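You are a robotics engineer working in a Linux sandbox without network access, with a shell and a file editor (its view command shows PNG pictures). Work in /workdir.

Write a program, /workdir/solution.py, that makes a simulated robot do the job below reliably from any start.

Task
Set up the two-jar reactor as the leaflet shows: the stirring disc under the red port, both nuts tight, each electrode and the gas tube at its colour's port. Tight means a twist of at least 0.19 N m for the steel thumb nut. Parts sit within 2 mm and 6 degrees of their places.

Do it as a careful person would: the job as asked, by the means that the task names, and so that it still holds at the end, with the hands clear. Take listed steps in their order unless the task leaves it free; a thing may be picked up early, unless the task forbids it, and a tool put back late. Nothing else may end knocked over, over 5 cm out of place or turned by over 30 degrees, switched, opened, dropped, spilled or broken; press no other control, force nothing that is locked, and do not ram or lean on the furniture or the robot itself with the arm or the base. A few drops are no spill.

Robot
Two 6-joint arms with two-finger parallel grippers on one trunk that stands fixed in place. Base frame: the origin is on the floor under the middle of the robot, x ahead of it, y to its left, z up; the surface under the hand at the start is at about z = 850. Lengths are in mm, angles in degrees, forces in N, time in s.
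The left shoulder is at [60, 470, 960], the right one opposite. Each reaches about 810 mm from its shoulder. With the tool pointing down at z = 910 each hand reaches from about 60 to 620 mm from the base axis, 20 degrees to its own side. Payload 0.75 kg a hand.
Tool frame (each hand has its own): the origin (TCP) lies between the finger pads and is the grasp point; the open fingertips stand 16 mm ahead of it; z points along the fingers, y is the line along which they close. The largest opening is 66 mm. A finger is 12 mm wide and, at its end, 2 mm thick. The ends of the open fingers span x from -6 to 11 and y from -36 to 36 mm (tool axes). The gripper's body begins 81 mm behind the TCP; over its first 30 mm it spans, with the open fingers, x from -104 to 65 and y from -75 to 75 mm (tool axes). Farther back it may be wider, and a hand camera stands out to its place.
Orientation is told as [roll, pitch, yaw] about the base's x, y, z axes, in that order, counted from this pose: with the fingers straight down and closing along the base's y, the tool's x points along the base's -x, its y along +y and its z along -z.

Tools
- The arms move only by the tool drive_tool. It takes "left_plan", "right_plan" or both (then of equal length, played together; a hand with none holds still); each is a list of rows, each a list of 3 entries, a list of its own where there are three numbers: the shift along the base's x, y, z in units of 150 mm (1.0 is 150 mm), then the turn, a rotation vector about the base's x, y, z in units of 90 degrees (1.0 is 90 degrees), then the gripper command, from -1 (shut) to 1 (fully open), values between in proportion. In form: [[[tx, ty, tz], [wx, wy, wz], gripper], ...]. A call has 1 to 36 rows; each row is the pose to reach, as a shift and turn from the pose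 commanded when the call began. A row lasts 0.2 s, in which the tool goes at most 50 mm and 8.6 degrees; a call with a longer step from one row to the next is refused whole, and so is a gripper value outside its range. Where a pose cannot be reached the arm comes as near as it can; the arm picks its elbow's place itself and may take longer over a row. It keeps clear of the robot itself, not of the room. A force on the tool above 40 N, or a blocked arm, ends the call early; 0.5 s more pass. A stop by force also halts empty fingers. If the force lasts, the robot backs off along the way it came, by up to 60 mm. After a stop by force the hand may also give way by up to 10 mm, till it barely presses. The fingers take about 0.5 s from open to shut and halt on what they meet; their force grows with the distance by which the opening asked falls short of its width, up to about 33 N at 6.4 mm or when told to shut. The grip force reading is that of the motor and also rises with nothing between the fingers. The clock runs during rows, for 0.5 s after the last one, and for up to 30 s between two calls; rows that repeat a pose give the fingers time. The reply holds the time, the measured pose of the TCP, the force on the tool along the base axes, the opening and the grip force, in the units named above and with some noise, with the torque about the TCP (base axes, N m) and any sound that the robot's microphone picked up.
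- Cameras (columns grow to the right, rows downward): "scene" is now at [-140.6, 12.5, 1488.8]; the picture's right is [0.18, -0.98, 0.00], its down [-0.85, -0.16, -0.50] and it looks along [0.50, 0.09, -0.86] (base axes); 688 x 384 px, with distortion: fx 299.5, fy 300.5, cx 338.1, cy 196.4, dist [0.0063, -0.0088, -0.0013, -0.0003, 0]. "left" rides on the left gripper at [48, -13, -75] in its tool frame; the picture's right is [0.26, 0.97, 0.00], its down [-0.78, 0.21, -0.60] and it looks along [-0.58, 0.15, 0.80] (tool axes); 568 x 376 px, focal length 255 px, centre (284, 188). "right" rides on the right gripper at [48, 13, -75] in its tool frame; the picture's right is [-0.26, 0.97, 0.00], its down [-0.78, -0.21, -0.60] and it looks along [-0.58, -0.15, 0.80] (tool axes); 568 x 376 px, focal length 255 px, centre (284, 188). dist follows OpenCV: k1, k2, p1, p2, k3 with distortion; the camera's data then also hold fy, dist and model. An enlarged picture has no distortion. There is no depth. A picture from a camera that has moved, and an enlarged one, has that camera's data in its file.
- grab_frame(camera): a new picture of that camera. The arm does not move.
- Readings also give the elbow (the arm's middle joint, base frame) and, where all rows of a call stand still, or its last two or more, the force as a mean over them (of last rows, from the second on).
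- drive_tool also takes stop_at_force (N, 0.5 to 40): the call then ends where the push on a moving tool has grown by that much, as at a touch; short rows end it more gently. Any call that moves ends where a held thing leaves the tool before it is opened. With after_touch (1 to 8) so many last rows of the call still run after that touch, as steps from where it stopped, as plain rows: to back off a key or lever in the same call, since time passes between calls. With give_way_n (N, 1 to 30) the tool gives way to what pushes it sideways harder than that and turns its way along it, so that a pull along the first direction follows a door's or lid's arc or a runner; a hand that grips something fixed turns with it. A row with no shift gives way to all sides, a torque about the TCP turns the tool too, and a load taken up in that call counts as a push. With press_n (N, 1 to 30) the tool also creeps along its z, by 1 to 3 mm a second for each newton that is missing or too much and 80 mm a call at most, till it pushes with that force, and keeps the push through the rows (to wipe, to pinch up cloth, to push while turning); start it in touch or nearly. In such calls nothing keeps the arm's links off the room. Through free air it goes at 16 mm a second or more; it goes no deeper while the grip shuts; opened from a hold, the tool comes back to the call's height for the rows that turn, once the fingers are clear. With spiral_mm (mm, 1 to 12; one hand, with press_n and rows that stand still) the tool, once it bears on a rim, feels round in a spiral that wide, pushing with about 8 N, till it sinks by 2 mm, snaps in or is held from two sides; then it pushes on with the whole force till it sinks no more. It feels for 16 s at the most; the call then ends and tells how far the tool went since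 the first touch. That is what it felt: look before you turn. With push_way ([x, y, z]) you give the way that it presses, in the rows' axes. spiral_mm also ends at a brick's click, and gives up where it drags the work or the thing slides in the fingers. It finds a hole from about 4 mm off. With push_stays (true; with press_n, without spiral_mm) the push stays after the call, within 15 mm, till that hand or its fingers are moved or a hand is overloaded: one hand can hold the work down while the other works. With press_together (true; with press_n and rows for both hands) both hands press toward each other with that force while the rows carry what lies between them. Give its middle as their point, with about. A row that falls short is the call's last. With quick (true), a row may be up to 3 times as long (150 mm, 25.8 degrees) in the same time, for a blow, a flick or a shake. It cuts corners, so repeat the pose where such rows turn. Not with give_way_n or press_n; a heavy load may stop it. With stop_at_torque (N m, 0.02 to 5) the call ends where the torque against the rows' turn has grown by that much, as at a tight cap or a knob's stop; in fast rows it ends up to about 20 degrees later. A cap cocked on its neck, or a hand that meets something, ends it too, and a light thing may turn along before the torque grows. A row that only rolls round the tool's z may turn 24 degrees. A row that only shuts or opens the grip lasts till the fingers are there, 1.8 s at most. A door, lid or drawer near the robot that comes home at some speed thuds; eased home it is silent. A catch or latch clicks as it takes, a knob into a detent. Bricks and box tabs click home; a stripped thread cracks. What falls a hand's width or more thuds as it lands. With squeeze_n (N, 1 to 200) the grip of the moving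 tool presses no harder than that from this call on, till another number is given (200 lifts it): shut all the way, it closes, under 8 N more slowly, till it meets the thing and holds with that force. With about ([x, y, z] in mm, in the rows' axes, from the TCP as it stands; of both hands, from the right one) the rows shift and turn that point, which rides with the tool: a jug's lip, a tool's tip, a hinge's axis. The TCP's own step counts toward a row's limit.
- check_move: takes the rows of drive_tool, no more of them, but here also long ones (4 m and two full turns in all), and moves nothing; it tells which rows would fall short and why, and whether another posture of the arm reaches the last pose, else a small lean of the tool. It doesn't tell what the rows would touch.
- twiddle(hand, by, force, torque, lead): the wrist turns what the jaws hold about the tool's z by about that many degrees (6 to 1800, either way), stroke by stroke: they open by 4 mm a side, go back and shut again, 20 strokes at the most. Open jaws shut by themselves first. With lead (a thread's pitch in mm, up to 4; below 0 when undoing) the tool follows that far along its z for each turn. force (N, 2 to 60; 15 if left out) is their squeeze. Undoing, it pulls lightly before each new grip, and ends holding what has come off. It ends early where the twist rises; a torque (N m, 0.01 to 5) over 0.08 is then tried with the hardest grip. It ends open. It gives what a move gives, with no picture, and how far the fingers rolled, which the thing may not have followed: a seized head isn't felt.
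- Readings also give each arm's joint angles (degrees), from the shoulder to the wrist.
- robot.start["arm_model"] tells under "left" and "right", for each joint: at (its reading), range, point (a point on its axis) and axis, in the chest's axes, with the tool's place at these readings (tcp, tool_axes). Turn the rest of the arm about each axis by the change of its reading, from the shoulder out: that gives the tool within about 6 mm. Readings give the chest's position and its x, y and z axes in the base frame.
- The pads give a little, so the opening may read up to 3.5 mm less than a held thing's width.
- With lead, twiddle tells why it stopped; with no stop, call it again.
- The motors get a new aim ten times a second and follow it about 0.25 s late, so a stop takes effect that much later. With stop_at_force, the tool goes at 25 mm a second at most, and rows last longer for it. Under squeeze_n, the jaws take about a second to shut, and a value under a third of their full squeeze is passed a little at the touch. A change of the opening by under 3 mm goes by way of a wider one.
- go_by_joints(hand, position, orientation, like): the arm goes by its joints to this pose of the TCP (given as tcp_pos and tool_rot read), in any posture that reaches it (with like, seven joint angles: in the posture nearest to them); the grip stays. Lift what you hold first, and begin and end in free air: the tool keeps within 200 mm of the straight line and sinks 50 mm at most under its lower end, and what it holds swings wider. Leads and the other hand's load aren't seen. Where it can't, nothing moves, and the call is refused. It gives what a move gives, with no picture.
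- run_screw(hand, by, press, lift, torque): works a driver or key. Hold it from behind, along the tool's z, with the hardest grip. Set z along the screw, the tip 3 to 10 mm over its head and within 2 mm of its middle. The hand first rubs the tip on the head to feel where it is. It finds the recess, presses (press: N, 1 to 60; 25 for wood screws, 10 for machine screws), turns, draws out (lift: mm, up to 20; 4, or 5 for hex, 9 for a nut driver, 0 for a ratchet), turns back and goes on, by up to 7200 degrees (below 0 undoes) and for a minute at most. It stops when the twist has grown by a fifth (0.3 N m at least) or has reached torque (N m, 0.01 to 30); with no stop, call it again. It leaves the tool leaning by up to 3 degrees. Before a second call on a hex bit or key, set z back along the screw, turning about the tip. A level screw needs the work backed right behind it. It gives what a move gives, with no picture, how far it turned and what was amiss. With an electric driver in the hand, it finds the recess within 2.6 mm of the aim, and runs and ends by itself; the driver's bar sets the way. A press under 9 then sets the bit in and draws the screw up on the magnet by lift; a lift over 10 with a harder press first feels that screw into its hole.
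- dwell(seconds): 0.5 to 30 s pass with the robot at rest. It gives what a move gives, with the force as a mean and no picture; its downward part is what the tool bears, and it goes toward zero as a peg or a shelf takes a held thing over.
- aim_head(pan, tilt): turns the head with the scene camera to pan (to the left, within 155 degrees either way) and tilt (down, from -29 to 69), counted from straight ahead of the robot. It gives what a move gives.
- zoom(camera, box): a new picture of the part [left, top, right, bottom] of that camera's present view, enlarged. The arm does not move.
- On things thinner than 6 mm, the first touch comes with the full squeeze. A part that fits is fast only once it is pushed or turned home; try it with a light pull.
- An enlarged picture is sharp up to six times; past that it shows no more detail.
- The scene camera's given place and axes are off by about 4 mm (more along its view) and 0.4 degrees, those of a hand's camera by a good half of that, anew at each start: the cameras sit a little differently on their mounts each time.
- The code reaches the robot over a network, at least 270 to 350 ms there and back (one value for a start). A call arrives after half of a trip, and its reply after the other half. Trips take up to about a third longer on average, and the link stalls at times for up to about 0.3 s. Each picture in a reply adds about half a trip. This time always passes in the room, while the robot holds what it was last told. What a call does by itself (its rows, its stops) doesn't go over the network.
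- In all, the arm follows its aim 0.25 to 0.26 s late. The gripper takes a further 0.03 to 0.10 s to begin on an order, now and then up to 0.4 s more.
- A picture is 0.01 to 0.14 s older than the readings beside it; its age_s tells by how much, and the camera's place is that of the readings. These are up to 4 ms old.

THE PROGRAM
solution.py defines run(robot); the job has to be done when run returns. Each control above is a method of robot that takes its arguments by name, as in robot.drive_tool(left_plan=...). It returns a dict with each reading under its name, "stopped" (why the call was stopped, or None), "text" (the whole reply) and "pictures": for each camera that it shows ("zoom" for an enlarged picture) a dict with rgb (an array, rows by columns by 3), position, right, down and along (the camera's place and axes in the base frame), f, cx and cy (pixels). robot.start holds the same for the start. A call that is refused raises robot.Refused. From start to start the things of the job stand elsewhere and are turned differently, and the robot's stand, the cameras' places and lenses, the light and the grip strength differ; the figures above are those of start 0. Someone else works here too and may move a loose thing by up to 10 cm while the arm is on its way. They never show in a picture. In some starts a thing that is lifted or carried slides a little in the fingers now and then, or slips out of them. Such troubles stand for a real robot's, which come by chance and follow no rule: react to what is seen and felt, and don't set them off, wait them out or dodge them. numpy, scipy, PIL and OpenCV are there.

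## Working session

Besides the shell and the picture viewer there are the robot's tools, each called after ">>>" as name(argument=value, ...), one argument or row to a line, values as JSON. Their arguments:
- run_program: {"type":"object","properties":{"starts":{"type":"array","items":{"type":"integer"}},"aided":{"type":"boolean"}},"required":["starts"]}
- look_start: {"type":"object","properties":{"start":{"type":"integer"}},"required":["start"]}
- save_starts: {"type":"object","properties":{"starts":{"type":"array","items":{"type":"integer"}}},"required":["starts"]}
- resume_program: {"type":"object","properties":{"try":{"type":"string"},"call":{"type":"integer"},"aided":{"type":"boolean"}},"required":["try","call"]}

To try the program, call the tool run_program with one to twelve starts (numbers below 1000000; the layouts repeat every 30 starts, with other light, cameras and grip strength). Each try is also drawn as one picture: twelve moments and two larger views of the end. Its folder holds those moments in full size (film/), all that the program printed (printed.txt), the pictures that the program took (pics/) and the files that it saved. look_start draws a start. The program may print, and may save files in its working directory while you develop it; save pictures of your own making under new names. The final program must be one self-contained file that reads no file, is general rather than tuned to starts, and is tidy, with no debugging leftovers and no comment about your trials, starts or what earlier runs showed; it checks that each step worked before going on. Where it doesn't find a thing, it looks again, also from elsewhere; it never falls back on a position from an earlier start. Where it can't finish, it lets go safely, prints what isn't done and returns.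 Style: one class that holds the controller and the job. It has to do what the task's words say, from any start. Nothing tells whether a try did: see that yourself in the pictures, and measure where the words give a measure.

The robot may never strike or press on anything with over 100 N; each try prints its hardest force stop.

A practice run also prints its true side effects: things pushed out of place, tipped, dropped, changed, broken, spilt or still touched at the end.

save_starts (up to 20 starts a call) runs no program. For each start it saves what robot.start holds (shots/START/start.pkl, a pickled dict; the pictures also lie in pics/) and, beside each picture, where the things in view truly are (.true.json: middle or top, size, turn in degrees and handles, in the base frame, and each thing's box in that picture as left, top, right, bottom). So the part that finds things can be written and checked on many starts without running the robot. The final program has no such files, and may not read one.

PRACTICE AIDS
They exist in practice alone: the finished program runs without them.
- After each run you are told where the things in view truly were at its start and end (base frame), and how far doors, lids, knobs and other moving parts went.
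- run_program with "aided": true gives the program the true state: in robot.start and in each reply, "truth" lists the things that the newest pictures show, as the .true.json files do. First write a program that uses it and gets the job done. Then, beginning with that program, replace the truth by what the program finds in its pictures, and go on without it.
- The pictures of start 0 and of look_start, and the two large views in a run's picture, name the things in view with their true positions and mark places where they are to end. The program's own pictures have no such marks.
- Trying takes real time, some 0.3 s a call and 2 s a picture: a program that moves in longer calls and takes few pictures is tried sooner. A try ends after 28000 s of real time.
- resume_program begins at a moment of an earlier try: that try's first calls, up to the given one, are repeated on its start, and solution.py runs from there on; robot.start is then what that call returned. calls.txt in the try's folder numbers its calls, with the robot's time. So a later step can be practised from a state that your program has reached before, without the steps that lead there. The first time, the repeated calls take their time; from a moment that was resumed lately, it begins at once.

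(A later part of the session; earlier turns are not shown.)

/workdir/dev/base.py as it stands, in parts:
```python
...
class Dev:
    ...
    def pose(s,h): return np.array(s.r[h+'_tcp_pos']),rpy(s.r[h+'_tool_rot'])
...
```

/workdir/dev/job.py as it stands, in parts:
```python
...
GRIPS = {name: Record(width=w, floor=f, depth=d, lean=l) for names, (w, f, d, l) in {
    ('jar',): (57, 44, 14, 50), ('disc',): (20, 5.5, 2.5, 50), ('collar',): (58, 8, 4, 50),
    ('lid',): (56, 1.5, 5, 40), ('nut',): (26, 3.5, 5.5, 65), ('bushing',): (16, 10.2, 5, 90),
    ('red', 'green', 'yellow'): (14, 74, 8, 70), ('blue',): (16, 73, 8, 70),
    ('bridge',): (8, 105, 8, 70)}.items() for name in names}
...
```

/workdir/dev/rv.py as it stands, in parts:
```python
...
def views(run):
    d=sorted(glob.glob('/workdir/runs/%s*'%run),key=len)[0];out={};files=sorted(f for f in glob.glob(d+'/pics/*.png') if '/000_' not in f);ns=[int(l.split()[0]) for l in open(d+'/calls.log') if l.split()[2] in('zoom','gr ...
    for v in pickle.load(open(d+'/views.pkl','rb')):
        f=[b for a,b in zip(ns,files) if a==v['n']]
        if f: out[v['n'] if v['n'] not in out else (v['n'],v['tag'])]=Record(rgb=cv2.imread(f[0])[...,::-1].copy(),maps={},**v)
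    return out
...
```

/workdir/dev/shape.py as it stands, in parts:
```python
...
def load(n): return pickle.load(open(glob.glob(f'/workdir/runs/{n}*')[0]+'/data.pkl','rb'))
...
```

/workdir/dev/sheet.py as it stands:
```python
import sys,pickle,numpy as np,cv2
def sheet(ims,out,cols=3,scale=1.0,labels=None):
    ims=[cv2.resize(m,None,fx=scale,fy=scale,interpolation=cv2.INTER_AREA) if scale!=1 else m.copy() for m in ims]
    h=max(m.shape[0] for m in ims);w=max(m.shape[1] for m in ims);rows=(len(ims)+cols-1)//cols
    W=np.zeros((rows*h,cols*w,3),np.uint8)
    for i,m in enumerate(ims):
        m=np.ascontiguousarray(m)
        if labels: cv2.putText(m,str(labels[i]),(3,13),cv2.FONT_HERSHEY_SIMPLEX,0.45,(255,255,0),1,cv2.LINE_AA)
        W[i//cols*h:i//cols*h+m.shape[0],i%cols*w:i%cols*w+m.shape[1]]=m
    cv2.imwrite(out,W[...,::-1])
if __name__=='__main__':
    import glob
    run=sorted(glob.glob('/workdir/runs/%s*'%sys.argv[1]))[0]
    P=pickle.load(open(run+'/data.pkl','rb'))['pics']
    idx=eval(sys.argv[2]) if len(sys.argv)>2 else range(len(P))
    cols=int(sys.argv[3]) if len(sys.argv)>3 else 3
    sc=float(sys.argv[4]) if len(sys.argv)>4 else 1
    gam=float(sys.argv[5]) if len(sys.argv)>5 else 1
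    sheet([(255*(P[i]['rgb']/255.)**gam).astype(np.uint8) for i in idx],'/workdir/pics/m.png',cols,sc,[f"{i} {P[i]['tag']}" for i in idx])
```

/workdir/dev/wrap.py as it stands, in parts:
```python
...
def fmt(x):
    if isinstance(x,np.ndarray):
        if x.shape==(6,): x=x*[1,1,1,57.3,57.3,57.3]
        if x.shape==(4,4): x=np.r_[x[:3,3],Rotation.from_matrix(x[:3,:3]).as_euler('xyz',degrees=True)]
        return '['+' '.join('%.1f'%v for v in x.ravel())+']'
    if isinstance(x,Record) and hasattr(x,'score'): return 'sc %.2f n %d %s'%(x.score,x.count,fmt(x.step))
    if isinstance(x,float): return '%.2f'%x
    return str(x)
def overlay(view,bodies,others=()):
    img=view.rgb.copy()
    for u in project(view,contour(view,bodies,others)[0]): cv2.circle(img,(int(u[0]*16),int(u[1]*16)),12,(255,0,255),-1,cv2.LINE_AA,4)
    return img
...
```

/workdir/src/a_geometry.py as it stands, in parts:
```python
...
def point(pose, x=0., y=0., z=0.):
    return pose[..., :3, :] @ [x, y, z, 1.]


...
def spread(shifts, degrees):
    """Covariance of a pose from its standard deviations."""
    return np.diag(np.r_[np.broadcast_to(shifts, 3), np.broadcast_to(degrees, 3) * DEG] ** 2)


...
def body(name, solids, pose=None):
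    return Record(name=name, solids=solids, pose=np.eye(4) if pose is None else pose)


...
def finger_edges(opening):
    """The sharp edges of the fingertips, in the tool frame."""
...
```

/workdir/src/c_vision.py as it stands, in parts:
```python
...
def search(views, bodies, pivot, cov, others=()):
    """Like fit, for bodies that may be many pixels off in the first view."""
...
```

```bash
cd /workdir/runs; sed -n '/^69[0-9] .*plan bush/,/^1040 /p' 036_start46/log.txt | grep -v " look " | cut -c1-190 | awk '/ down /{n++; if(n>22) next} {print}' | head -120; cd ../dev; cat ov.py; ls ../runs/036_start46/ov | grep -c .; rm -f ../pics/m.png; python3 ov.py 036_start46 'sits_disc' 4 .55
```

```text
690 1419s plan bushing left 0 0.00 [-82.4 137.1 -0.1 0.1 -0.0 0.1] [14.0 59.0 93.0 0.0 0.0 0.0] 0
693 1428s see_bushing sc 0.85 n 83 [-0.5 -0.8 -0.2 -0.0 0.1 0.1] True [-82.9 136.3 -0.3 0.1 0.1 0.2] 0.52
696 1434s see_bushing sc 0.77 n 86 [0.1 1.9 -0.0 -0.0 0.0 0.0] True [-82.8 138.1 -0.3 0.0 0.1 0.2] 0.52
700 1442s grip [0.1 0.2 -0.3 0.1 0.2 -0.2] 14.50
701 1444s checkpoint
704 1454s held sc 0.27 n 62 [1.9 -0.0 0.9 0.1 -0.9 -0.0] sc 0.34 n 72 [-0.1 0.1 6.0 0.1 -1.4 -0.0] sc 0.35 n 71 [0.2 0.1 5.5 -0.0 -1.1 -0.0]
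706 1454s host sc 0.93 n 303 [0.3 0.0 0.3 -0.0 -0.0 -0.4]
709 1462s down [0.1 -0.8 17.2 0.1 -0.1 -0.1] 2.22 [3.0 -3.2 1.2]
710 1464s down [-0.7 -0.1 13.9 0.1 -0.1 -0.1] 0 [3.6 -2.4 -0.2]
711 1465s down [-1.1 0.4 11.5 0.2 0.0 -0.1] 0 [3.8 -3.5 0.3]
712 1466s down [-0.4 -0.2 11.7 0.0 -0.2 -0.0] 2.42 [2.7 -2.0 0.5]
713 1467s down [-0.1 -0.7 10.5 -0.1 -0.4 -0.0] 0 [3.1 -2.9 2.2]
714 1468s down [-0.5 -0.1 8.2 -0.1 -0.3 -0.0] 0 [3.3 -2.2 0.4]
715 1469s down [0.1 0.0 6.9 -0.2 -0.4 -0.1] 0 [1.7 -1.8 1.1]
716 1470s down [0.7 0.1 6.2 -0.2 -0.5 -0.1] 1.49 [2.3 -1.5 3.7]
717 1472s down [0.8 0.1 6.2 -0.8 -1.1 -0.1] 8.68 [0.1 -0.8 11.3]
719 1475s stall 6.19
720 1475s held sc 0.35 n 73 [-0.1 0.1 -0.2 -0.0 -0.2 0.0] sc 0.38 n 72 [-0.1 0.1 -0.2 -0.0 0.0 0.0] sc 0.40 n 74 [-0.9 0.1 0.7 0.1 5.6 -0.0]
721 1478s down [-1.6 -2.4 13.0 0.1 0.3 -0.2] 0 [-3.7 2.4 -1.6]
722 1479s down [0.2 -1.2 13.0 0.1 0.2 0.0] 2.19 [0.2 0.1 1.1]
723 1480s down [0.5 -0.8 10.2 -0.0 0.2 -0.1] 0 [1.5 -1.9 0.8]
724 1481s down [0.7 -0.4 8.6 -0.1 0.1 -0.0] 0 [0.4 -1.5 1.5]
725 1482s down [1.0 0.4 6.0 -0.0 0.2 0.1] 0 [1.0 -2.0 4.4]
726 1484s down [1.2 0.3 5.9 -0.5 -0.4 0.1] 6.94 [-0.3 -0.4 12.9]
730 1491s stall 5.94
731 1491s held sc 0.35 n 71 [0.1 0.0 -0.0 -0.1 -0.2 0.0] sc 0.49 n 83 [-2.7 0.2 3.9 0.2 10.2 -0.0] sc 0.45 n 80 [-2.5 0.2 3.5 0.3 10.4 -0.0]
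732 1494s down [-2.3 -1.1 17.0 0.1 10.3 -0.2] 2.70 [1.8 -1.5 -0.1]
733 1495s down [-0.9 -0.9 17.1 -0.1 10.1 -0.3] 4.99 [1.7 -2.1 0.9]
734 1496s down [0.3 -0.5 16.9 -0.2 10.0 -0.0] 7.00 [2.0 -1.7 0.7]
735 1497s down [0.4 0.0 14.8 -0.2 9.9 0.1] 0 [2.5 -2.5 0.7]
736 1498s down [0.1 0.3 12.1 -0.2 9.9 0.1] 0 [2.3 -2.9 5.6]
737 1499s down [0.3 0.2 12.1 -0.3 9.8 0.1] 2.20 [1.1 -1.4 7.2]
738 1500s down [0.3 0.1 12.0 -0.5 9.5 0.2] 4.29 [1.7 -2.0 9.0]
743 1508s stall 11.88
744 1508s held sc 0.38 n 83 [0.1 0.0 -0.1 -0.0 0.2 -0.0] sc 0.42 n 79 [2.1 0.0 -0.0 -0.4 -8.5 0.0] sc 0.46 n 80 [2.3 0.0 -0.1 -0.5 -9.4 0.0]
754 1524s stall 10.47
755 1524s held sc 0.40 n 82 [0.2 -0.1 0.1 -0.1 -0.1 0.0] sc 0.62 n 72 [4.1 0.0 -3.3 -0.3 -5.0 -0.1]
763 1536s stall 6.34
764 1536s held sc 0.61 n 72 [0.1 0.0 -0.2 0.1 -0.3 0.0] sc 0.62 n 70 [0.7 -0.0 -1.0 -0.2 -1.9 0.0]
771 1547s stall 5.48
772 1547s held sc 0.56 n 72 [0.1 0.0 -0.2 0.0 -0.1 0.0] sc 0.56 n 70 [-0.1 -0.0 0.3 -0.1 -3.0 -0.0]
782 1562s stall 6.64
783 1562s held sc 0.60 n 72 [0.1 -0.0 -0.1 -0.1 -0.1 -0.0] sc 0.60 n 72 [0.1 -0.0 -0.1 -0.1 -0.2 -0.0]
793 1578s stall 5.46
794 1578s held sc 0.65 n 72 [-0.1 0.0 0.2 0.2 -0.4 0.0] sc 0.65 n 72 [-0.2 0.0 0.3 0.2 -0.6 0.0]
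804 1593s stall 7.24
805 1593s held sc 0.58 n 72 [0.0 -0.0 0.0 0.1 -0.5 0.0] sc 0.59 n 72 [0.2 -0.0 -0.2 0.0 -1.0 0.0]
814 1605s stall 6.60
815 1605s held sc 0.58 n 72 [0.1 -0.0 -0.1 0.1 0.0 0.0] sc 0.62 n 71 [-0.3 -0.1 0.6 -0.1 -3.9 0.0]
825 1619s stall 6.58
826 1619s held sc 0.61 n 72 [0.0 -0.0 -0.0 -0.0 0.0 -0.0] sc 0.59 n 72 [-0.0 -0.0 0.0 -0.0 0.2 -0.0]
834 1630s stall 6.62
835 1630s held sc 0.57 n 70 [0.0 0.0 -0.0 0.1 0.0 0.0] sc 0.61 n 69 [0.0 -0.0 0.1 -0.1 -2.6 0.0]
848 1648s stall 6.90
849 1648s held sc 0.59 n 71 [-0.0 -0.0 0.0 0.0 0.1 -0.0] sc 0.60 n 70 [-0.2 -0.0 0.4 0.0 -3.1 0.0]
858 1662s stall 6.34
859 1662s held sc 0.59 n 72 [-0.1 -0.0 0.2 0.1 -0.3 0.0] sc 0.58 n 71 [-0.0 0.0 0.2 0.1 -0.6 0.0]
869 1676s stall 6.56
870 1676s held sc 0.59 n 71 [0.2 -0.0 -0.3 0.0 -0.1 0.0] sc 0.61 n 70 [0.0 -0.0 0.0 0.1 -0.2 0.0]
879 1692s stall 5.58
880 1692s held sc 0.52 n 69 [0.1 0.1 -0.2 -0.1 -1.1 0.0] sc 0.58 n 69 [-0.6 -0.0 1.1 -0.4 -7.0 0.0]
880 1692s trouble the bushing does not go in
880 1692s truth [('jar', '[-4.0 -54.0 49.0]', 0), ('collar', '[-1.0 50.0 84.0]', 0), ('jar', '[-1.0 50.0 49.0]', 0), ('collar', '[-5.0 -54.0 84.0]', 0), ('disc', '[-11.0 59.0 23.0]', 0), ('l
884 1706s held sc 0.61 n 69 [0.1 0.0 0.4 -0.2 1.1 0.0] sc 0.61 n 69 [0.2 0.1 0.5 -0.7 2.5 0.0]
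890 1718s plan bushing left 0 0.04 [-82.8 138.1 -0.3 -0.1 -0.1 -164.8] [14.0 59.0 93.0 0.0 0.0 -150.0] 0
893 1720s see_bushing sc 0.82 n 83 [-1.0 -1.2 -0.2 -0.0 0.1 0.1] True [-83.8 136.9 -0.5 -0.0 -0.3 -164.7] 
896 1726s see_bushing sc 0.83 n 81 [0.4 1.4 -0.1 -0.0 0.1 0.0] True [-83.4 138.3 -0.5 -0.0 -0.3 -164.7] 
900 1734s grip [0.3 0.3 -0.1 -0.1 0.2 0.1] 14.80
901 1736s checkpoint
903 1741s held sc 0.43 n 62 [0.2 -0.1 0.3 -0.0 -0.2 0.0] sc 0.50 n 67 [1.1 0.2 2.4 -0.1 0.8 0.0] sc 0.42 n 63 [0.2 -0.1 0.4 -0.0 -0.2 -0.0]
905 1741s host sc 0.57 n 490 [0.2 -0.1 0.2 0.0 -0.0 -0.2]
918 1764s stall 8.21
919 1764s held sc 0.63 n 62 [0.5 0.1 0.3 -0.2 0.4 0.0] sc 0.67 n 63 [0.6 0.2 0.6 -0.3 0.6 0.0]
927 1776s stall 9.01
928 1776s held sc 0.65 n 62 [0.1 0.1 0.2 -0.1 0.0 0.0] sc 0.65 n 62 [0.1 0.1 0.2 -0.1 0.0 0.0]
941 1795s stall 8.85
942 1795s held sc 0.68 n 63 [0.0 0.0 0.1 -0.0 0.1 0.0] sc 0.66 n 63 [0.1 0.1 0.1 -0.1 0.1 0.0]
949 1805s stall 9.73
950 1805s held sc 0.63 n 63 [0.0 0.0 0.0 -0.0 0.0 0.0] sc 0.65 n 62 [0.0 0.0 0.0 -0.1 -0.0 0.0]
966 1824s host sc 0.67 n 721 [0.1 -0.2 0.1 0.0 -0.0 -0.3]
966 1824s sits_bushing sc 0.80 n 83 [-0.5 0.3 -0.6 -0.2 -0.1 -0.0]
966 1824s truth [('bushing', '[156.0 -158.0 3.0]', 0), ('bushing', '[102.0 0.0 12.0]', 0), ('bushing', '[13.0 58.0 102.0]', 0)]
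966 1824s checkpoint
966 1824s plan bushing left 5 0.30 [100.9 1.6 2.9 -0.0 -0.0 -0.0] [-14.0 59.0 93.0 0.0 0.0 0.0] 0
969 1835s see_bushing sc 0.88 n 84 [1.6 -1.8 -0.1 -0.0 0.1 0.3] True [102.4 -0.1 2.8 -0.0 0.1 0.3] 0.79
972 1839s see_bushing sc 0.82 n 81 [-0.6 0.1 0.2 0.0 -0.1 -0.0] True [101.9 -0.0 3.0 -0.0 0.0 0.2] 0.79
977 1850s grip [0.3 0.2 -0.4 -0.1 0.0 0.2] 14.60
978 1852s checkpoint
980 1857s held sc 0.57 n 63 [-0.5 0.2 0.2 -0.1 -1.0 -0.0] sc 0.59 n 62 [-1.1 0.2 1.0 -0.1 -1.6 -0.1]
982 1857s host sc 0.65 n 733 [0.5 0.5 0.2 -0.0 -0.0 -0.4]
1000 1884s host sc 0.57 n 880 [0.4 0.4 -0.0 -0.0 -0.0 -0.4]
1000 1884s sits_bushing sc 0.80 n 66 [-0.4 0.1 -0.3 0.3 -0.2 0.0]
1000 1884s truth [('bushing', '[-15.0 59.0 102.0]', 0), ('bushing', '[13.0 58.0 102.0]', 0), ('jar stand', '[-2.0 -2.0 57.0]', 0)]
1000 1884s checkpoint
1000 1884s plan bushing right 30 51.38 [156.2 -155.4 -5.9 0.0 0.0 0.0] [-14.0 -59.0 93.0 0.0 0.0 30.0] 0
1004 1908s see_bushing sc 0.73 n 104 [-0.3 -0.9 -0.1 0.1 -0.1 -0.0] True [155.9 -156.3 -6.0 0.1 -0.0 -0.0] 0.55
1007 1914s see_bushing sc 0.70 n 103 [-1.2 0.5 0.1 0.1 -0.1 -0.0] True [154.7 -155.8 -5.9 0.2 -0.1 -0.0] 0.55
1011 1922s grip [0.3 -0.3 0.4 0.1 -0.0 -0.1] 14.90
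1012 1924s checkpoint
1014 1931s held sc 0.67 n 79 [0.6 0.3 0.2 -0.3 0.4 -0.0] sc 0.70 n 79 [1.1 0.5 -0.3 -0.5 0.6 -0.1]
1016 1931s host sc 0.68 n 656 [-0.3 0.2 0.1 -0.0 -0.0 -0.4]
1029 1952s stall 8.61
1030 1952s held sc 0.66 n 79 [0.1 0.0 -0.1 -0.4 0.5 -0.0] sc 0.65 n 79 [0.4 0.2 -0.3 -0.4 0.4 -0.0]
1045 1970s host sc 0.70 n 977 [-0.3 0.1 0.1 -0.1 -0.1 -0.5]
1045 1970s sits_bushing sc 0.72 n 68 [-0.2 -0.0 -0.6 0.4 -0.2 0.0]
1045 1970s truth [('bushing', '[-19.0 -60.0 102.0]', 0), ('bushing', '[-15.0 59.0 102.0]', 0), ('bushing', '[13.0 58.0 102.0]', 0)]
1045 1970s checkpoint
1045 1970s plan green left -60 16.72 [94.3 -174.3 4.9 0.1 -0.1 0.0] [14.0 59.0 39.0 0.0 0.0 90.0] 0
1049 1985s see_green sc 0.69 n 91 [0.2 0.6 -0.1 -0.1 0.0 -0.3] True [94.6 -173.8 4.8 0.0 -0.1 -0.3] 0.30
1052 1991s see_green sc 0.75 n 90 [1.6 1.3 -0.1 -0.2 0.1 -0.1] True [96.0 -172.6 4.7 -0.1 0.0 -0.4] 0.30
1058 2004s grip [0.1 0.1 0.4 0.3 -0.0 0.3] 12.60
1059 2008s checkpoint
1061 2012s held sc 0.48 n 124 [-0.0 -0.4 0.1 -0.2 0.5 -0.2] sc 0.59 n 126 [-0.2 -1.2 0.2 0.5 0.3 -0.2]
1063 2012s host sc 0.67 n 712 [-0.1 -0.1 0.0 -0.0 -0.0 -0.2]
1075 2033s stall 72.16
1076 2033s held sc 0.50 n 127 [-0.1 -0.1 -0.2 0.3 -0.0 -0.0] sc 0.52 n 127 [-0.1 -0.2 -0.3 -0.5 0.1 -0.1]
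1087 2048s stall 71.94
1088 2048s held sc 0.61 n 127 [-0.1 -0.2 -0.2 0.1 -0.1 0.0] sc 0.63 n 123 [-0.3 -1.2 -2.4 0.3 -0.2 -0.0]
1100 2064s stall 71.82
1101 2064s held sc 0.54 n 127 [-0.0 -0.1 -0.2 0.1 -0.1 0.0] sc 0.57 n 127 [-0.1 -0.3 -0.5 0.2 -0.1 0.0]
import sys,glob,os,cv2
from sheet import sheet
run=sorted(glob.glob('/workdir/runs/%s*'%sys.argv[1]),key=len)[0];fs=[]
if os.path.exists('/workdir/pics/m.png'): os.remove('/workdir/pics/m.png')
for a in sys.argv[2].split(','): fs+=sorted(glob.glob(run+'/'+a[1:]+'*.png' if a[0]=='/' else run+'/ov/*'+a+'*'))
sheet([cv2.imread(f)[...,::-1] for f in fs],'/workdir/pics/m.png',int(sys.argv[3]) if len(sys.argv)>3 else 3,float(sys.argv[4]) if len(sys.argv)>4 else 1,[os.path.basename(f)[:-4] for f in fs])
292
```

View /workdir/pics/m.png

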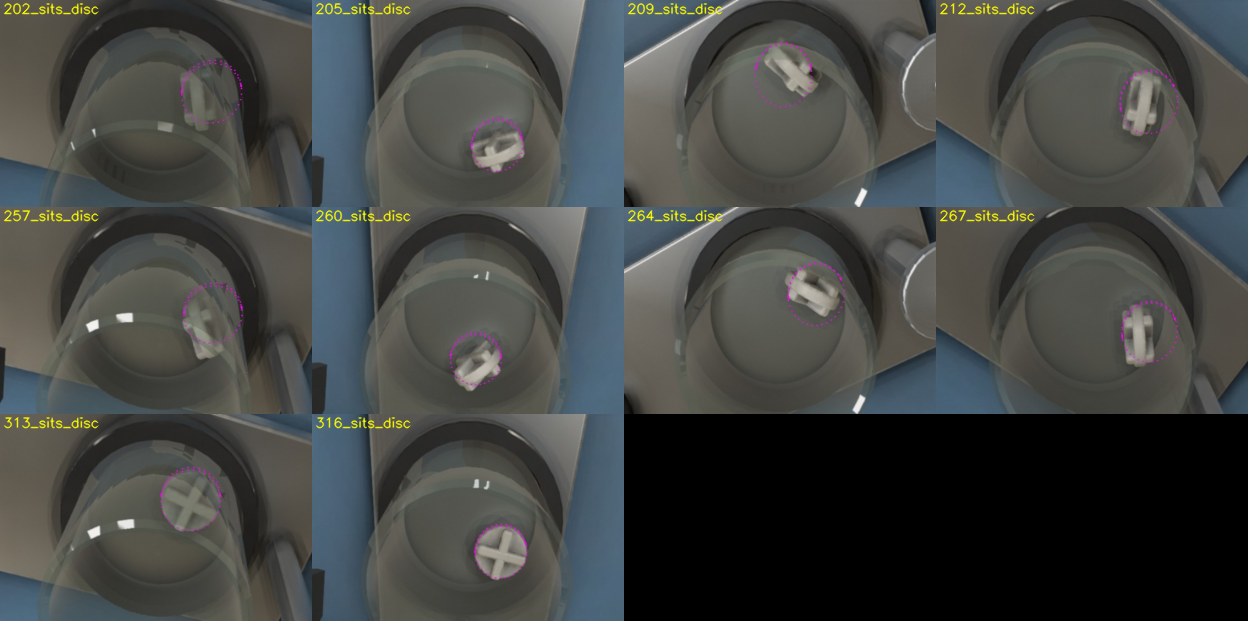

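```bash
cd /workdir/dev; python3 ov.py 036_start46 '696_see,704_held,720_held,731_held,755_held,764_held,805_held,880_held,903_held,919_held,980_held,1061_held' 4 .55
```

```text
(no output)
```

View /workdir/pics/m.png

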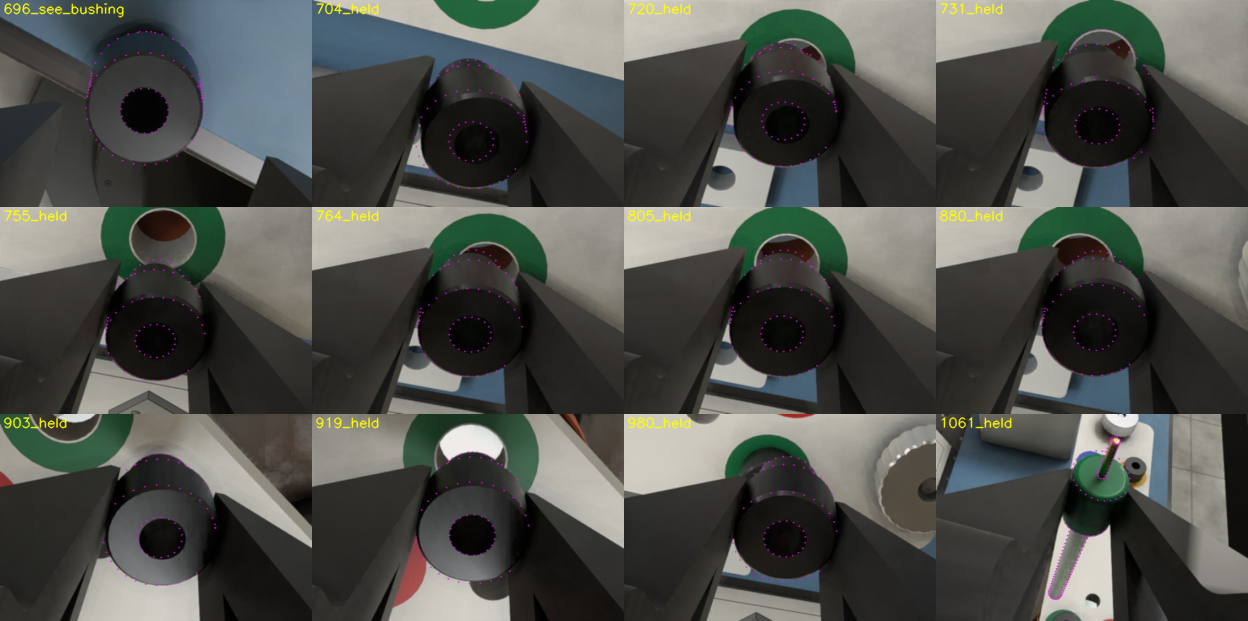

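```bash
cd /workdir/runs; for d in 036_* 035_*; do echo $d; grep " fingers " $d/log.txt | cut -c1-100; done; sed -n 1,45p 036_start46/log.txt | grep -v see_ | cut -c1-150; ls 036_start46/ov | head -40
```

```text
036_start31
27 38s fingers sc 0.91 n 270 [-3.0 -0.2 1.3 0.1 -0.0 -0.0]
41 71s fingers sc 0.89 n 270 [-2.4 0.6 4.6 -0.0 0.0 -0.0]
036_start34
28 42s fingers sc 0.90 n 270 [-1.1 -1.3 -1.4 -0.0 -0.1 0.1]
42 74s fingers sc 0.92 n 270 [-1.6 1.7 -1.1 -0.1 -0.0 0.1]
036_start39
26 41s fingers sc 0.86 n 270 [-3.3 -1.1 1.4 0.0 -0.0 0.1]
39 68s fingers sc 0.92 n 270 [-1.0 1.3 -0.6 0.0 -0.0 -0.1]
036_start41
27 44s fingers sc 0.90 n 270 [-4.2 -0.3 1.6 0.1 0.0 -0.1]
47 81s fingers sc 0.90 n 270 [2.3 -0.6 -2.3 0.1 -0.0 -0.1]
036_start42
28 37s fingers sc 0.88 n 270 [-0.8 -1.4 0.1 0.0 -0.0 0.0]
48 76s fingers sc 0.89 n 270 [-2.6 1.3 2.2 -0.0 -0.0 -0.0]
036_start44
24 41s fingers sc 0.93 n 270 [1.5 1.2 -0.5 0.1 0.0 -0.1]
40 70s fingers sc 0.92 n 270 [1.7 0.0 -1.8 0.0 0.0 0.0]
036_start45
25 37s fingers sc 0.88 n 270 [-3.0 3.8 2.9 -0.0 -0.0 0.1]
43 70s fingers sc 0.89 n 270 [2.2 -1.0 -0.6 0.1 0.0 -0.1]
036_start46
25 39s fingers sc 0.90 n 270 [1.9 -2.1 -0.9 0.0 -0.0 -0.0]
39 71s fingers sc 0.92 n 270 [-0.1 0.3 0.9 -0.1 0.0 0.0]
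036_start47
29 43s fingers sc 0.88 n 270 [0.3 1.0 -0.4 -0.1 0.0 0.0]
42 76s fingers sc 0.92 n 270 [-2.2 0.7 1.5 -0.0 -0.0 -0.0]
036_start48
26 41s fingers sc 0.92 n 270 [-1.7 -0.3 3.0 -0.0 -0.0 0.1]
45 76s fingers sc 0.93 n 270 [-0.0 -0.6 0.5 -0.0 -0.0 0.0]
035_start1
25 35s fingers sc 0.89 n 270 [-3.2 -0.8 0.5 0.1 0.0 -0.1]
39 67s fingers sc 0.90 n 270 [-1.8 0.8 -0.1 0.0 0.0 -0.1]
035_start17
29 38s fingers sc 0.92 n 270 [2.7 0.1 -2.4 0.1 0.0 -0.1]
44 72s fingers sc 0.93 n 270 [-0.3 -0.5 0.3 -0.0 -0.0 0.1]
035_start4
26 41s fingers sc 0.89 n 270 [1.1 0.9 -4.4 0.1 -0.0 -0.1]
40 71s fingers sc 0.91 n 270 [-2.9 -0.2 4.9 0.0 0.0 -0.1]
035_start7
24 37s fingers sc 0.88 n 270 [3.0 -0.6 -0.6 -0.1 0.0 0.1]
36 62s fingers sc 0.90 n 270 [1.0 -0.6 -1.5 -0.0 -0.0 0.0]
035_start9
26 40s fingers sc 0.87 n 270 [2.0 -1.6 -1.6 0.1 0.0 -0.0]
39 66s fingers sc 0.90 n 270 [3.3 1.6 -2.4 0.1 0.0 -0.1]
5 10s board [402.2 109.2 856.4] 0.71
7 17s look l sc 0.70 n 866 [-15.9 2.2 -0.4 2.4 0.2 0.5]
16 29s look l sc 0.72 n 894 [-1.1 -1.2 0.9 0.0 -0.0 0.1]
23 39s look l sc 0.81 n 220 [0.0 1.3 0.2 0.1 -0.1 0.0]
25 39s fingers sc 0.90 n 270 [1.9 -2.1 -0.9 0.0 -0.0 -0.0]
28 52s look r sc 0.84 n 1083 [-15.6 -2.5 1.9 1.4 2.2 -2.1]
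31 58s look r sc 0.74 n 1022 [-0.4 -0.9 -1.2 0.1 -0.1 -0.2]
39 71s look r sc 0.78 n 591 [-2.8 4.6 0.9 0.0 -0.0 0.1]
39 71s fingers sc 0.92 n 270 [-0.1 0.3 0.9 -0.1 0.0 0.0]
41 95s look r sc 0.77 n 542 [-3.9 -3.1 -2.5 -0.4 0.3 -0.1]
46 95s checkpoint
46 95s pull right [-48.1 -279.6 27.3 180.0 25.0 180.0] 2.18 [-31.8 0.0 0.0 0.0 0.0 0.0]
48 107s look r sc 0.96 n 112 [-0.3 -0.5 -0.3 -0.0 -0.0 0.0]
57 124s look r sc 0.94 n 132 [-0.1 -0.0 -0.1 -0.0 -0.0 0.0]
58 124s pull right [-49.0 -397.5 28.3 180.0 25.0 170.0] 3.36 [-30.9 0.0 0.0 0.0 0.0 0.0]
60 127s look r sc 0.96 n 111 [0.0 -0.0 -0.0 -0.0 -0.0 0.0]
007_look.jpg
008_see_collar.jpg
009_see_jar.jpg
010_see_jar.jpg
011_see_nut.jpg
012_see_nut.jpg
013_see_bushing.jpg
014_see_bushing.jpg
016_look.jpg
017_see_jar.jpg
018_see_disc.jpg
019_see_bushing.jpg
020_see_bushing.jpg
021_see_bushing.jpg
023_look.jpg
024_see_collar.jpg
025_see_bushing.jpg
028_look.jpg
029_see_bushing.jpg
031_look.jpg
032_see_lid.jpg
033_see_green.jpg
034_see_bushing.jpg
035_see_bushing.jpg
036_see_bushing.jpg
037_see_bushing.jpg
039_look.jpg
041_look.jpg
042_see_red.jpg
043_see_yellow.jpg
044_see_blue.jpg
045_see_bridge.jpg
046_see_bushing.jpg
048_look.jpg
049_see_lid.jpg
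057_look.jpg
058_see_lid.jpg
060_look.jpg
061_see_lid.jpg
071_look.jpg
```

```bash
cd /workdir/dev; cat > t_fing.py <<'E'
import sys,pickle,glob,re
from wrap import *
from sheet import sheet
ims=[];lab=[]
for run in sys.argv[1].split(','):
    d='/workdir/runs/036_start'+run
    V=pickle.load(open(d+'/views.pkl','rb'))
    for v in V:
        if v['tag']!='held' or v['bodies'][0][0] not in('bushing','nut','disc'): continue
        if len(sys.argv)>2 and str(v['n']) not in sys.argv[2].split(','): continue
        rgb=cv2.imread(d+'/ov/%03d_held.jpg'%v['n'])
        if rgb is None: continue
        rgb=rgb[...,::-1].copy()
        tool=v['covers'][0].pose;w=2*(v['covers'][0].solids[0].bounds[5]-10.4)
        view=Record(rgb=rgb,focal=v['focal'],pose=inv(tool)@v['pose'],covers=[],maps={},centre=v['centre'])
        E=finger_edges(w);out=[];bs=[]
        for k in (0,3):
            b=[body('f',E[k:k+3])];f=search([view],b,np.zeros(3),spread((.1,2,.1),.01));out.append('%.1f(%.2f,%d)'%(f.step[1],f.score,f.count));bs+=b
        h=inv(tool)@v['bodies'][0][1];g=GRIPS[v['bodies'][0][0]]
        print(run,v['n'],v['bodies'][0][0],'L' if view.pose[1,3]<0 else 'R','w %.1f'%w,*out,'part',fmt(point(h,z=g.floor+g.depth)))
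        ims.append(overlay(view,bs));lab.append(str(v['n']))
sheet(ims[:6],'/workdir/pics/m.png',3,.8,lab[:6])
E
python3 t_fing.py 46,44,47 | awk '$1!=46 || $2<740 || $2>870'; python3 t_fing.py 46 704,764,903,919,980,1014 >/dev/null
```

```text
46 101 nut L w 24.4 0.1(0.65,32) 0.3(0.71,27) part [0.8 0.2 11.7]
46 186 disc L w 18.6 0.3(0.81,26) 0.1(0.68,21) part [3.0 0.1 11.9]
46 430 nut L w 24.7 0.1(0.77,31) 0.2(0.69,25) part [1.6 0.0 10.1]
46 562 nut L w 24.5 0.3(0.85,28) 0.0(0.59,21) part [-0.1 0.2 11.5]
46 704 bushing L w 14.5 0.1(0.83,29) 0.1(0.59,24) part [3.5 0.2 4.7]
46 720 bushing L w 14.5 0.1(0.85,31) 0.2(0.56,25) part [3.7 0.3 4.9]
46 731 bushing L w 14.5 0.1(0.90,31) 0.2(0.69,25) part [5.6 0.4 1.2]
46 880 bushing L w 14.4 0.1(0.77,31) 0.2(0.64,25) part [2.5 0.7 5.9]
46 884 bushing L w 14.4 0.1(0.87,30) 0.3(0.56,25) part [2.7 0.7 5.5]
46 903 bushing L w 14.8 0.3(0.70,27) 0.1(0.76,21) part [3.4 0.2 10.6]
46 919 bushing L w 14.7 0.3(0.85,27) 0.1(0.71,21) part [3.9 0.3 10.3]
46 928 bushing L w 14.7 0.3(0.86,27) 0.1(0.77,22) part [4.0 0.3 10.1]
46 942 bushing L w 14.7 0.3(0.78,27) 0.1(0.68,22) part [4.1 0.3 10.0]
46 950 bushing L w 14.7 0.3(0.81,27) 0.0(0.76,22) part [4.1 0.3 10.0]
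46 980 bushing L w 14.6 0.1(0.66,28) 0.3(0.68,23) part [4.2 0.2 10.8]
46 1014 bushing R w 14.7 0.6(0.75,22) -0.2(0.73,27) part [4.0 -0.1 13.2]
46 1030 bushing R w 14.7 0.6(0.61,22) -0.2(0.74,27) part [3.9 -0.1 13.4]
44 84 nut R w 24.9 0.2(0.55,26) 0.1(0.84,32) part [0.9 -0.1 11.5]
44 177 disc L w 18.4 0.1(0.81,27) 0.2(0.83,20) part [2.6 0.1 13.7]
44 314 nut L w 24.5 -0.1(0.70,30) 0.4(0.68,22) part [1.1 0.1 11.4]
44 447 nut L w 24.2 0.1(0.89,28) 0.2(0.65,19) part [2.9 -0.0 13.0]
44 464 nut L w 24.2 0.1(0.85,26) 0.2(0.66,18) part [3.0 0.0 12.8]
44 473 nut L w 24.2 0.1(0.88,26) 0.2(0.67,18) part [2.9 0.0 13.0]
44 485 nut L w 24.2 0.1(0.79,26) 0.2(0.70,18) part [2.9 0.0 12.9]
44 495 nut L w 24.1 0.0(0.84,26) 0.5(0.67,17) part [2.9 0.0 12.8]
44 507 nut L w 24.1 0.0(0.85,26) 0.3(0.61,17) part [2.9 0.0 12.8]
44 519 nut L w 24.1 0.0(0.88,26) 0.3(0.66,17) part [3.0 -0.0 12.7]
44 528 nut L w 24.1 0.0(0.88,26) 0.3(0.63,17) part [3.0 -0.0 12.7]
44 539 nut L w 24.1 0.0(0.88,26) 0.3(0.59,17) part [3.0 -0.0 12.6]
44 547 nut L w 24.1 0.0(0.88,26) 0.3(0.63,17) part [3.0 -0.0 12.6]
44 561 nut L w 24.4 0.2(0.88,25) 0.1(0.73,17) part [2.9 -0.0 12.5]
44 573 nut L w 24.4 0.2(0.87,24) 0.1(0.67,17) part [3.0 -0.1 12.4]
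44 585 nut L w 24.4 0.2(0.85,24) 0.1(0.72,17) part [3.0 -0.1 12.3]
44 594 nut L w 24.4 0.2(0.92,24) 0.1(0.66,17) part [3.0 -0.0 12.4]
44 606 nut L w 24.4 0.2(0.93,24) 0.2(0.59,16) part [3.0 -0.0 12.4]
44 615 nut L w 24.4 0.2(0.87,24) 0.1(0.66,17) part [3.0 -0.0 12.4]
44 760 bushing L w 14.8 0.2(0.86,29) 0.1(0.70,22) part [3.6 0.1 11.2]
44 796 bushing L w 14.7 0.2(0.81,29) 0.0(0.67,23) part [4.6 0.1 9.9]
44 833 bushing R w 14.8 0.8(0.58,24) -0.0(0.71,29) part [3.0 -0.1 11.6]
44 850 bushing R w 14.8 0.8(0.48,23) 0.0(0.69,29) part [3.1 -0.1 11.4]
47 105 bushing R w 14.3 0.4(0.74,20) 0.2(0.79,24) part [4.3 -0.2 12.7]
47 191 disc L w 18.0 0.2(0.89,27) 0.2(0.72,21) part [4.3 0.3 12.2]
47 329 nut L w 24.9 0.3(0.74,31) 0.0(0.71,24) part [2.6 0.1 8.6]
47 346 nut L w 24.9 0.3(0.94,31) 0.1(0.58,24) part [2.5 0.1 8.7]
47 355 nut L w 24.9 0.3(0.90,31) 0.1(0.63,24) part [2.4 0.2 8.8]
47 368 nut L w 24.9 0.3(0.97,31) 0.1(0.72,24) part [2.5 0.1 8.7]
47 379 nut L w 24.9 0.3(0.74,31) 0.1(0.72,24) part [2.5 0.1 8.7]
47 389 nut L w 24.9 0.3(0.86,31) 0.0(0.62,23) part [2.5 0.1 8.7]
47 400 nut L w 24.9 0.3(0.84,31) 0.2(0.65,23) part [2.5 0.1 8.8]
47 411 nut L w 24.9 0.3(0.77,31) 0.0(0.68,23) part [2.5 0.1 8.7]
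47 545 nut L w 24.5 0.4(0.87,31) -0.0(0.66,22) part [1.1 0.2 10.2]
47 690 bushing L w 14.5 0.2(0.80,29) 0.1(0.77,22) part [4.6 0.2 10.3]
47 727 bushing L w 14.9 0.4(0.78,29) -0.2(0.58,23) part [4.3 0.3 11.7]
47 762 bushing L w 14.7 0.3(0.91,29) 0.1(0.78,22) part [3.3 0.2 10.7]
```

View /workdir/pics/m.png

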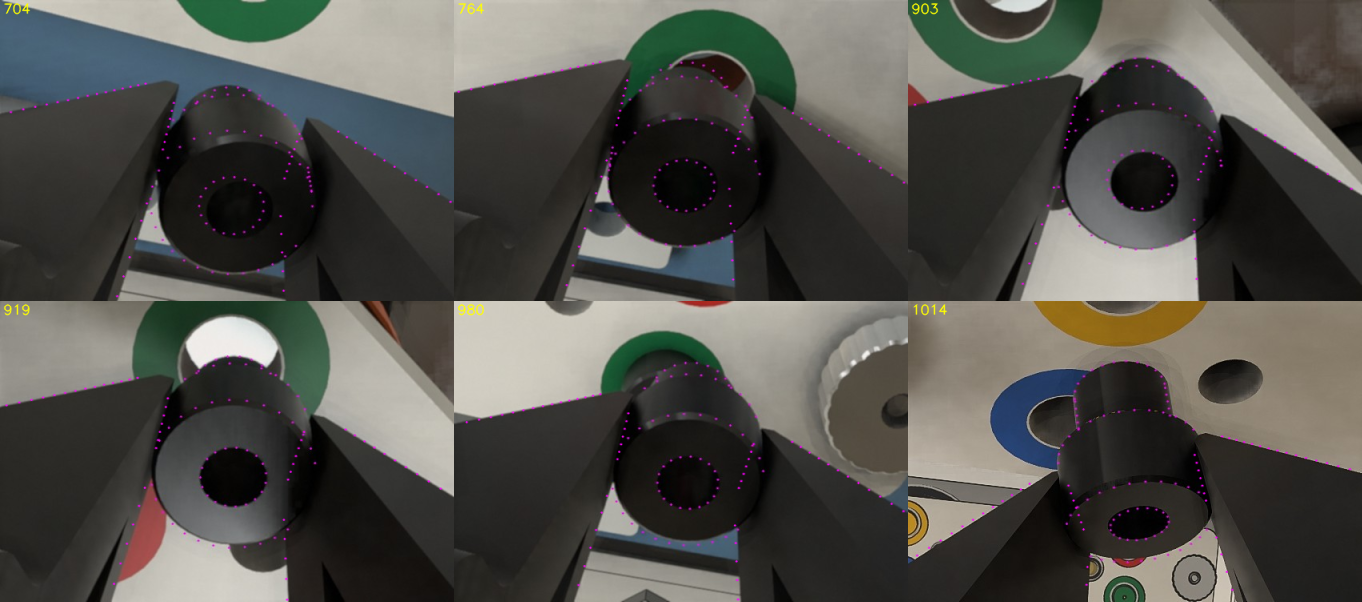

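```bash
cd /workdir/runs; awk '$1>=432 && $1<=500' 036_start44/log.txt | grep -v " look " | cut -c1-170 | head -60; awk '$1>500 && $1<=635' 036_start44/log.txt | grep -B1 "stall\|sits_" | grep -v "^--" | cut -c1-120;  echo; awk '$1>=318 && $1<=432' 036_start47/log.txt | grep -B1 "stall\|sits_\|host\|grip" | grep -v "^--\| look" | cut -c1-150; cd ../dev; python3 ov.py 036_start44 '447_held,449_host,464_held,473_held,615_held,63?_sits' 4 .6
```

```text
432 848s host sc 0.72 n 763 [-0.0 -0.0 0.3 0.0 -0.1 -0.0]
432 848s sits_nut sc 0.62 n 92 [0.2 0.2 -0.6 0.3 0.1 -0.0]
432 848s truth [('nut', '[72.0 72.0 6.0]', 0), ('nut', '[0.0 98.0 109.0]', 0)]
432 848s checkpoint
432 848s plan nut left 20 9.77 [71.1 73.9 0.0 -0.0 -0.0 0.0] [0.0 -98.0 108.3 0.0 0.0 -75.0] 0
436 859s see_nut sc 0.65 n 92 [0.9 -2.3 -0.0 0.1 -0.1 0.0] True [72.0 71.6 0.0 0.0 -0.1 0.0] 0.82
439 864s see_nut sc 0.57 n 87 [2.5 -1.3 -0.3 0.0 0.0 0.0] True [74.5 70.3 -0.2 0.1 -0.1 0.0] 0.82
444 875s grip [0.7 -0.9 0.0 -0.2 -0.0 -0.2] 24.50
445 876s checkpoint
447 884s held sc 0.70 n 70 [-0.4 1.7 -1.3 2.2 0.5 0.1] sc 0.74 n 71 [-0.4 1.8 -1.2 2.5 0.7 0.1]
449 884s host sc 0.61 n 229 [0.0 -0.9 0.2 -0.0 0.0 0.1]
453 895s down [-0.8 0.9 10.0 0.0 -0.0 0.0] 0 [3.3 -7.2 0.8]
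454 896s down [-0.7 0.4 9.4 -0.1 -0.1 0.0] 1.60 [2.1 -7.0 0.5]
455 897s down [-0.6 -0.1 8.7 -0.2 -0.1 0.0] 3.10 [2.3 -5.9 2.0]
456 898s down [-0.6 -0.4 6.9 -0.4 -0.0 -0.0] 0 [2.4 -5.6 0.6]
457 900s down [-0.6 -0.8 5.9 -0.5 -0.1 -0.0] 1.20 [2.0 -5.9 1.9]
458 901s down [-0.6 -0.8 5.9 -0.6 -0.1 -0.0] 3.40 [2.7 -5.0 4.2]
459 902s down [-0.6 -0.9 5.9 -1.0 -0.3 -0.1] 5.60 [2.3 -6.2 4.1]
460 903s down [-0.6 -0.7 5.9 -1.3 -0.3 -0.2] 7.80 [2.2 -7.3 4.9]
463 908s stall 5.87
464 908s held sc 0.76 n 70 [-0.0 0.1 0.1 0.4 0.1 -0.0] sc 0.77 n 70 [-0.0 0.1 0.2 0.5 0.2 -0.0]
465 911s down [-0.7 -0.6 11.3 0.2 0.1 0.0] 0 [-0.3 -1.5 0.9]
466 912s down [-0.6 -0.5 8.0 0.2 0.1 0.0] 0 [-0.4 -1.3 0.6]
467 913s down [-0.6 -0.8 5.9 0.2 0.1 0.1] 0 [0.2 -0.7 2.1]
468 914s down [-0.4 -1.1 5.7 -0.1 -0.1 0.0] 2.00 [2.1 -3.3 9.2]
469 915s down [-0.5 -1.2 5.7 -0.4 -0.2 -0.1] 4.20 [1.1 -4.0 9.5]
470 916s down [-0.4 -1.2 5.7 -0.8 -0.3 -0.2] 6.40 [2.0 -4.2 9.5]
472 919s stall 5.68
473 919s held sc 0.76 n 70 [0.0 -0.2 -0.1 0.5 0.1 0.0] sc 0.77 n 70 [0.1 -0.2 -0.1 0.5 0.2 -0.0]
474 921s down [1.3 0.7 12.3 0.9 0.3 -0.0] 2.10 [-1.2 1.6 -0.6]
475 922s down [1.7 -0.0 10.8 0.8 0.2 0.0] 0 [-1.4 3.6 -0.2]
476 924s down [0.6 -0.2 8.4 1.3 0.3 -0.1] 0 [-0.9 2.2 -0.6]
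477 925s down [0.6 -0.6 6.5 1.2 0.1 -0.0] 0 [0.5 -1.1 0.3]
478 926s down [0.7 -1.0 5.3 1.0 0.1 0.0] 0 [1.4 -3.9 8.6]
479 927s down [0.7 -1.1 5.4 0.6 -0.1 0.0] 2.29 [0.9 -4.6 8.6]
480 928s down [0.7 -1.0 5.4 0.2 -0.3 0.2] 4.49 [2.1 -6.7 9.7]
481 929s down [0.6 -0.9 5.3 -0.1 -0.4 0.2] 6.68 [2.3 -4.9 10.3]
484 934s stall 5.35
485 934s held sc 0.74 n 70 [-0.0 0.0 0.0 0.4 0.1 -0.0] sc 0.76 n 70 [-0.0 0.1 0.1 0.5 0.1 -0.0]
486 936s down [0.2 0.2 13.5 0.3 0.3 -0.0] 2.41 [-0.3 1.9 -0.6]
487 937s down [0.7 -1.2 13.7 -0.0 0.2 0.0] 5.03 [-0.1 -0.9 1.4]
488 938s down [0.6 -0.2 8.2 0.2 0.3 0.1] 0 [0.6 -1.8 1.7]
489 939s down [0.7 -0.2 5.6 0.3 0.3 0.1] 0 [0.7 -1.1 2.6]
490 940s down [0.9 -0.8 5.3 -0.0 0.2 0.1] 1.90 [0.9 -1.6 8.5]
491 942s down [0.9 -0.9 5.3 -0.4 0.1 0.2] 4.09 [2.2 -3.9 8.7]
492 943s down [0.9 -0.9 5.3 -0.7 -0.0 -0.1] 6.30 [2.1 -2.4 9.2]
494 946s stall 5.31
495 946s held sc 0.73 n 68 [0.0 -0.0 0.2 1.8 0.5 0.0] sc 0.74 n 69 [-0.0 0.1 0.3 2.0 0.6 -0.0]
496 948s down [0.1 -0.2 9.5 2.7 0.9 -0.1] 0 [-2.5 4.1 -1.2]
497 949s down [0.1 -0.4 9.5 2.7 0.9 -0.1] 2.20 [-1.9 3.4 -0.2]
498 950s down [0.3 -0.9 9.3 2.5 0.7 -0.0] 4.19 [0.6 -0.6 0.5]
499 951s down [0.3 -0.7 5.4 2.6 0.7 -0.0] 0 [1.1 -3.6 7.1]
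500 952s down [0.3 -0.9 5.4 2.3 0.7 0.0] 2.20 [0.2 -2.5 8.5]
502 954s down [0.4 -1.0 5.4 1.6 0.3 0.1] 6.58 [1.6 -5.3 10.5]
506 961s stall 5.41
514 970s down [0.6 -0.0 5.9 -1.2 -0.5 0.1] 6.60 [2.2 -6.2 3.7]
518 977s stall 5.85
525 985s down [0.3 -1.1 5.5 -0.5 -0.2 0.2] 6.50 [0.2 -2.3 10.3]
527 988s stall 5.50
535 996s down [1.0 -1.2 5.5 -0.6 0.0 -0.1] 6.61 [3.2 -7.1 9.9]
538 1001s stall 5.51
544 1008s down [0.2 -0.0 5.5 -0.7 -0.6 -0.1] 6.40 [2.2 -4.7 7.1]
546 1011s stall 5.53
555 1021s down [0.5 -1.7 5.5 -0.8 0.2 0.1] 6.40 [2.7 -7.5 10.1]
560 1030s stall 5.48
569 1039s down [-0.7 -0.5 5.5 1.1 0.4 -0.2] 6.61 [1.5 -3.4 4.7]
572 1044s stall 5.54
582 1056s down [0.5 -1.3 5.9 -1.4 -0.7 0.2] 6.31 [1.4 -5.1 7.8]
584 1059s stall 5.89
591 1067s down [0.4 -1.1 5.6 -0.7 -0.2 0.1] 6.61 [2.7 -6.3 8.4]
593 1070s stall 5.58
602 1080s down [0.7 -1.0 5.6 -0.9 -0.6 0.1] 6.31 [2.0 -7.2 8.9]
605 1085s stall 5.56
611 1093s down [1.8 0.6 5.7 -1.0 -0.6 0.1] 6.70 [3.0 -6.3 7.5]
614 1098s stall 5.74
628 1113s host sc 0.81 n 190 [-0.2 -0.9 0.1 -0.0 -0.0 -0.2]
628 1113s sits_nut sc 0.51 n 94 [0.7 0.6 -1.3 0.2 0.3 0.0]
632 1126s host sc 0.86 n 810 [-0.6 -0.2 0.4 0.0 -0.1 -0.2]
632 1126s sits_nut sc 0.60 n 91 [-0.1 0.6 0.3 0.0 0.5 -0.0]

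318 640s see_nut sc 0.59 n 92 [0.3 0.9 -0.1 0.0 -0.0 0.0] True [106.0 92.5 0.1 0.0 -0.0 0.0] 0.75
325 655s grip [-1.1 0.5 -1.0 0.2 0.4 -0.1] 24.90
331 666s host sc 0.83 n 425 [0.2 -0.2 0.6 -0.0 -0.0 -0.1]
343 686s down [1.0 -0.4 5.6 -0.8 -1.2 -0.0] 6.55 [0.5 -0.5 13.6]
345 689s stall 5.64
352 697s down [0.0 -1.1 5.4 -0.0 -0.3 0.3] 2.18 [-0.5 0.3 10.6]
354 700s stall 5.43
364 712s down [0.6 -1.0 5.4 -1.5 -1.3 -0.5] 4.40 [-3.4 -0.4 14.1]
367 717s stall 5.39
375 726s down [0.8 -0.5 5.5 -0.8 -0.7 0.2] 4.37 [-0.1 1.0 12.3]
378 731s stall 5.50
386 741s down [0.3 -0.5 5.4 -0.7 -0.2 -0.2] 6.57 [-1.1 0.2 12.6]
388 744s stall 5.43
397 755s down [0.5 -0.7 5.3 -0.5 -0.9 -0.1] 4.28 [-0.1 0.5 11.4]
399 758s stall 5.30
407 767s down [0.7 -0.8 5.5 -0.7 -0.3 -0.0] 4.38 [0.7 -0.1 12.4]
410 772s stall 5.52
427 791s host sc 0.89 n 477 [0.1 0.1 0.3 -0.0 -0.0 -0.2]
427 791s sits_nut sc 0.59 n 92 [-0.8 0.9 -1.0 -0.4 0.1 -0.0]
430 796s host sc 0.77 n 781 [0.5 -0.5 0.4 0.0 0.0 -0.1]
430 796s sits_nut sc 0.59 n 92 [-0.5 0.6 -1.0 0.1 0.2 -0.0]
```

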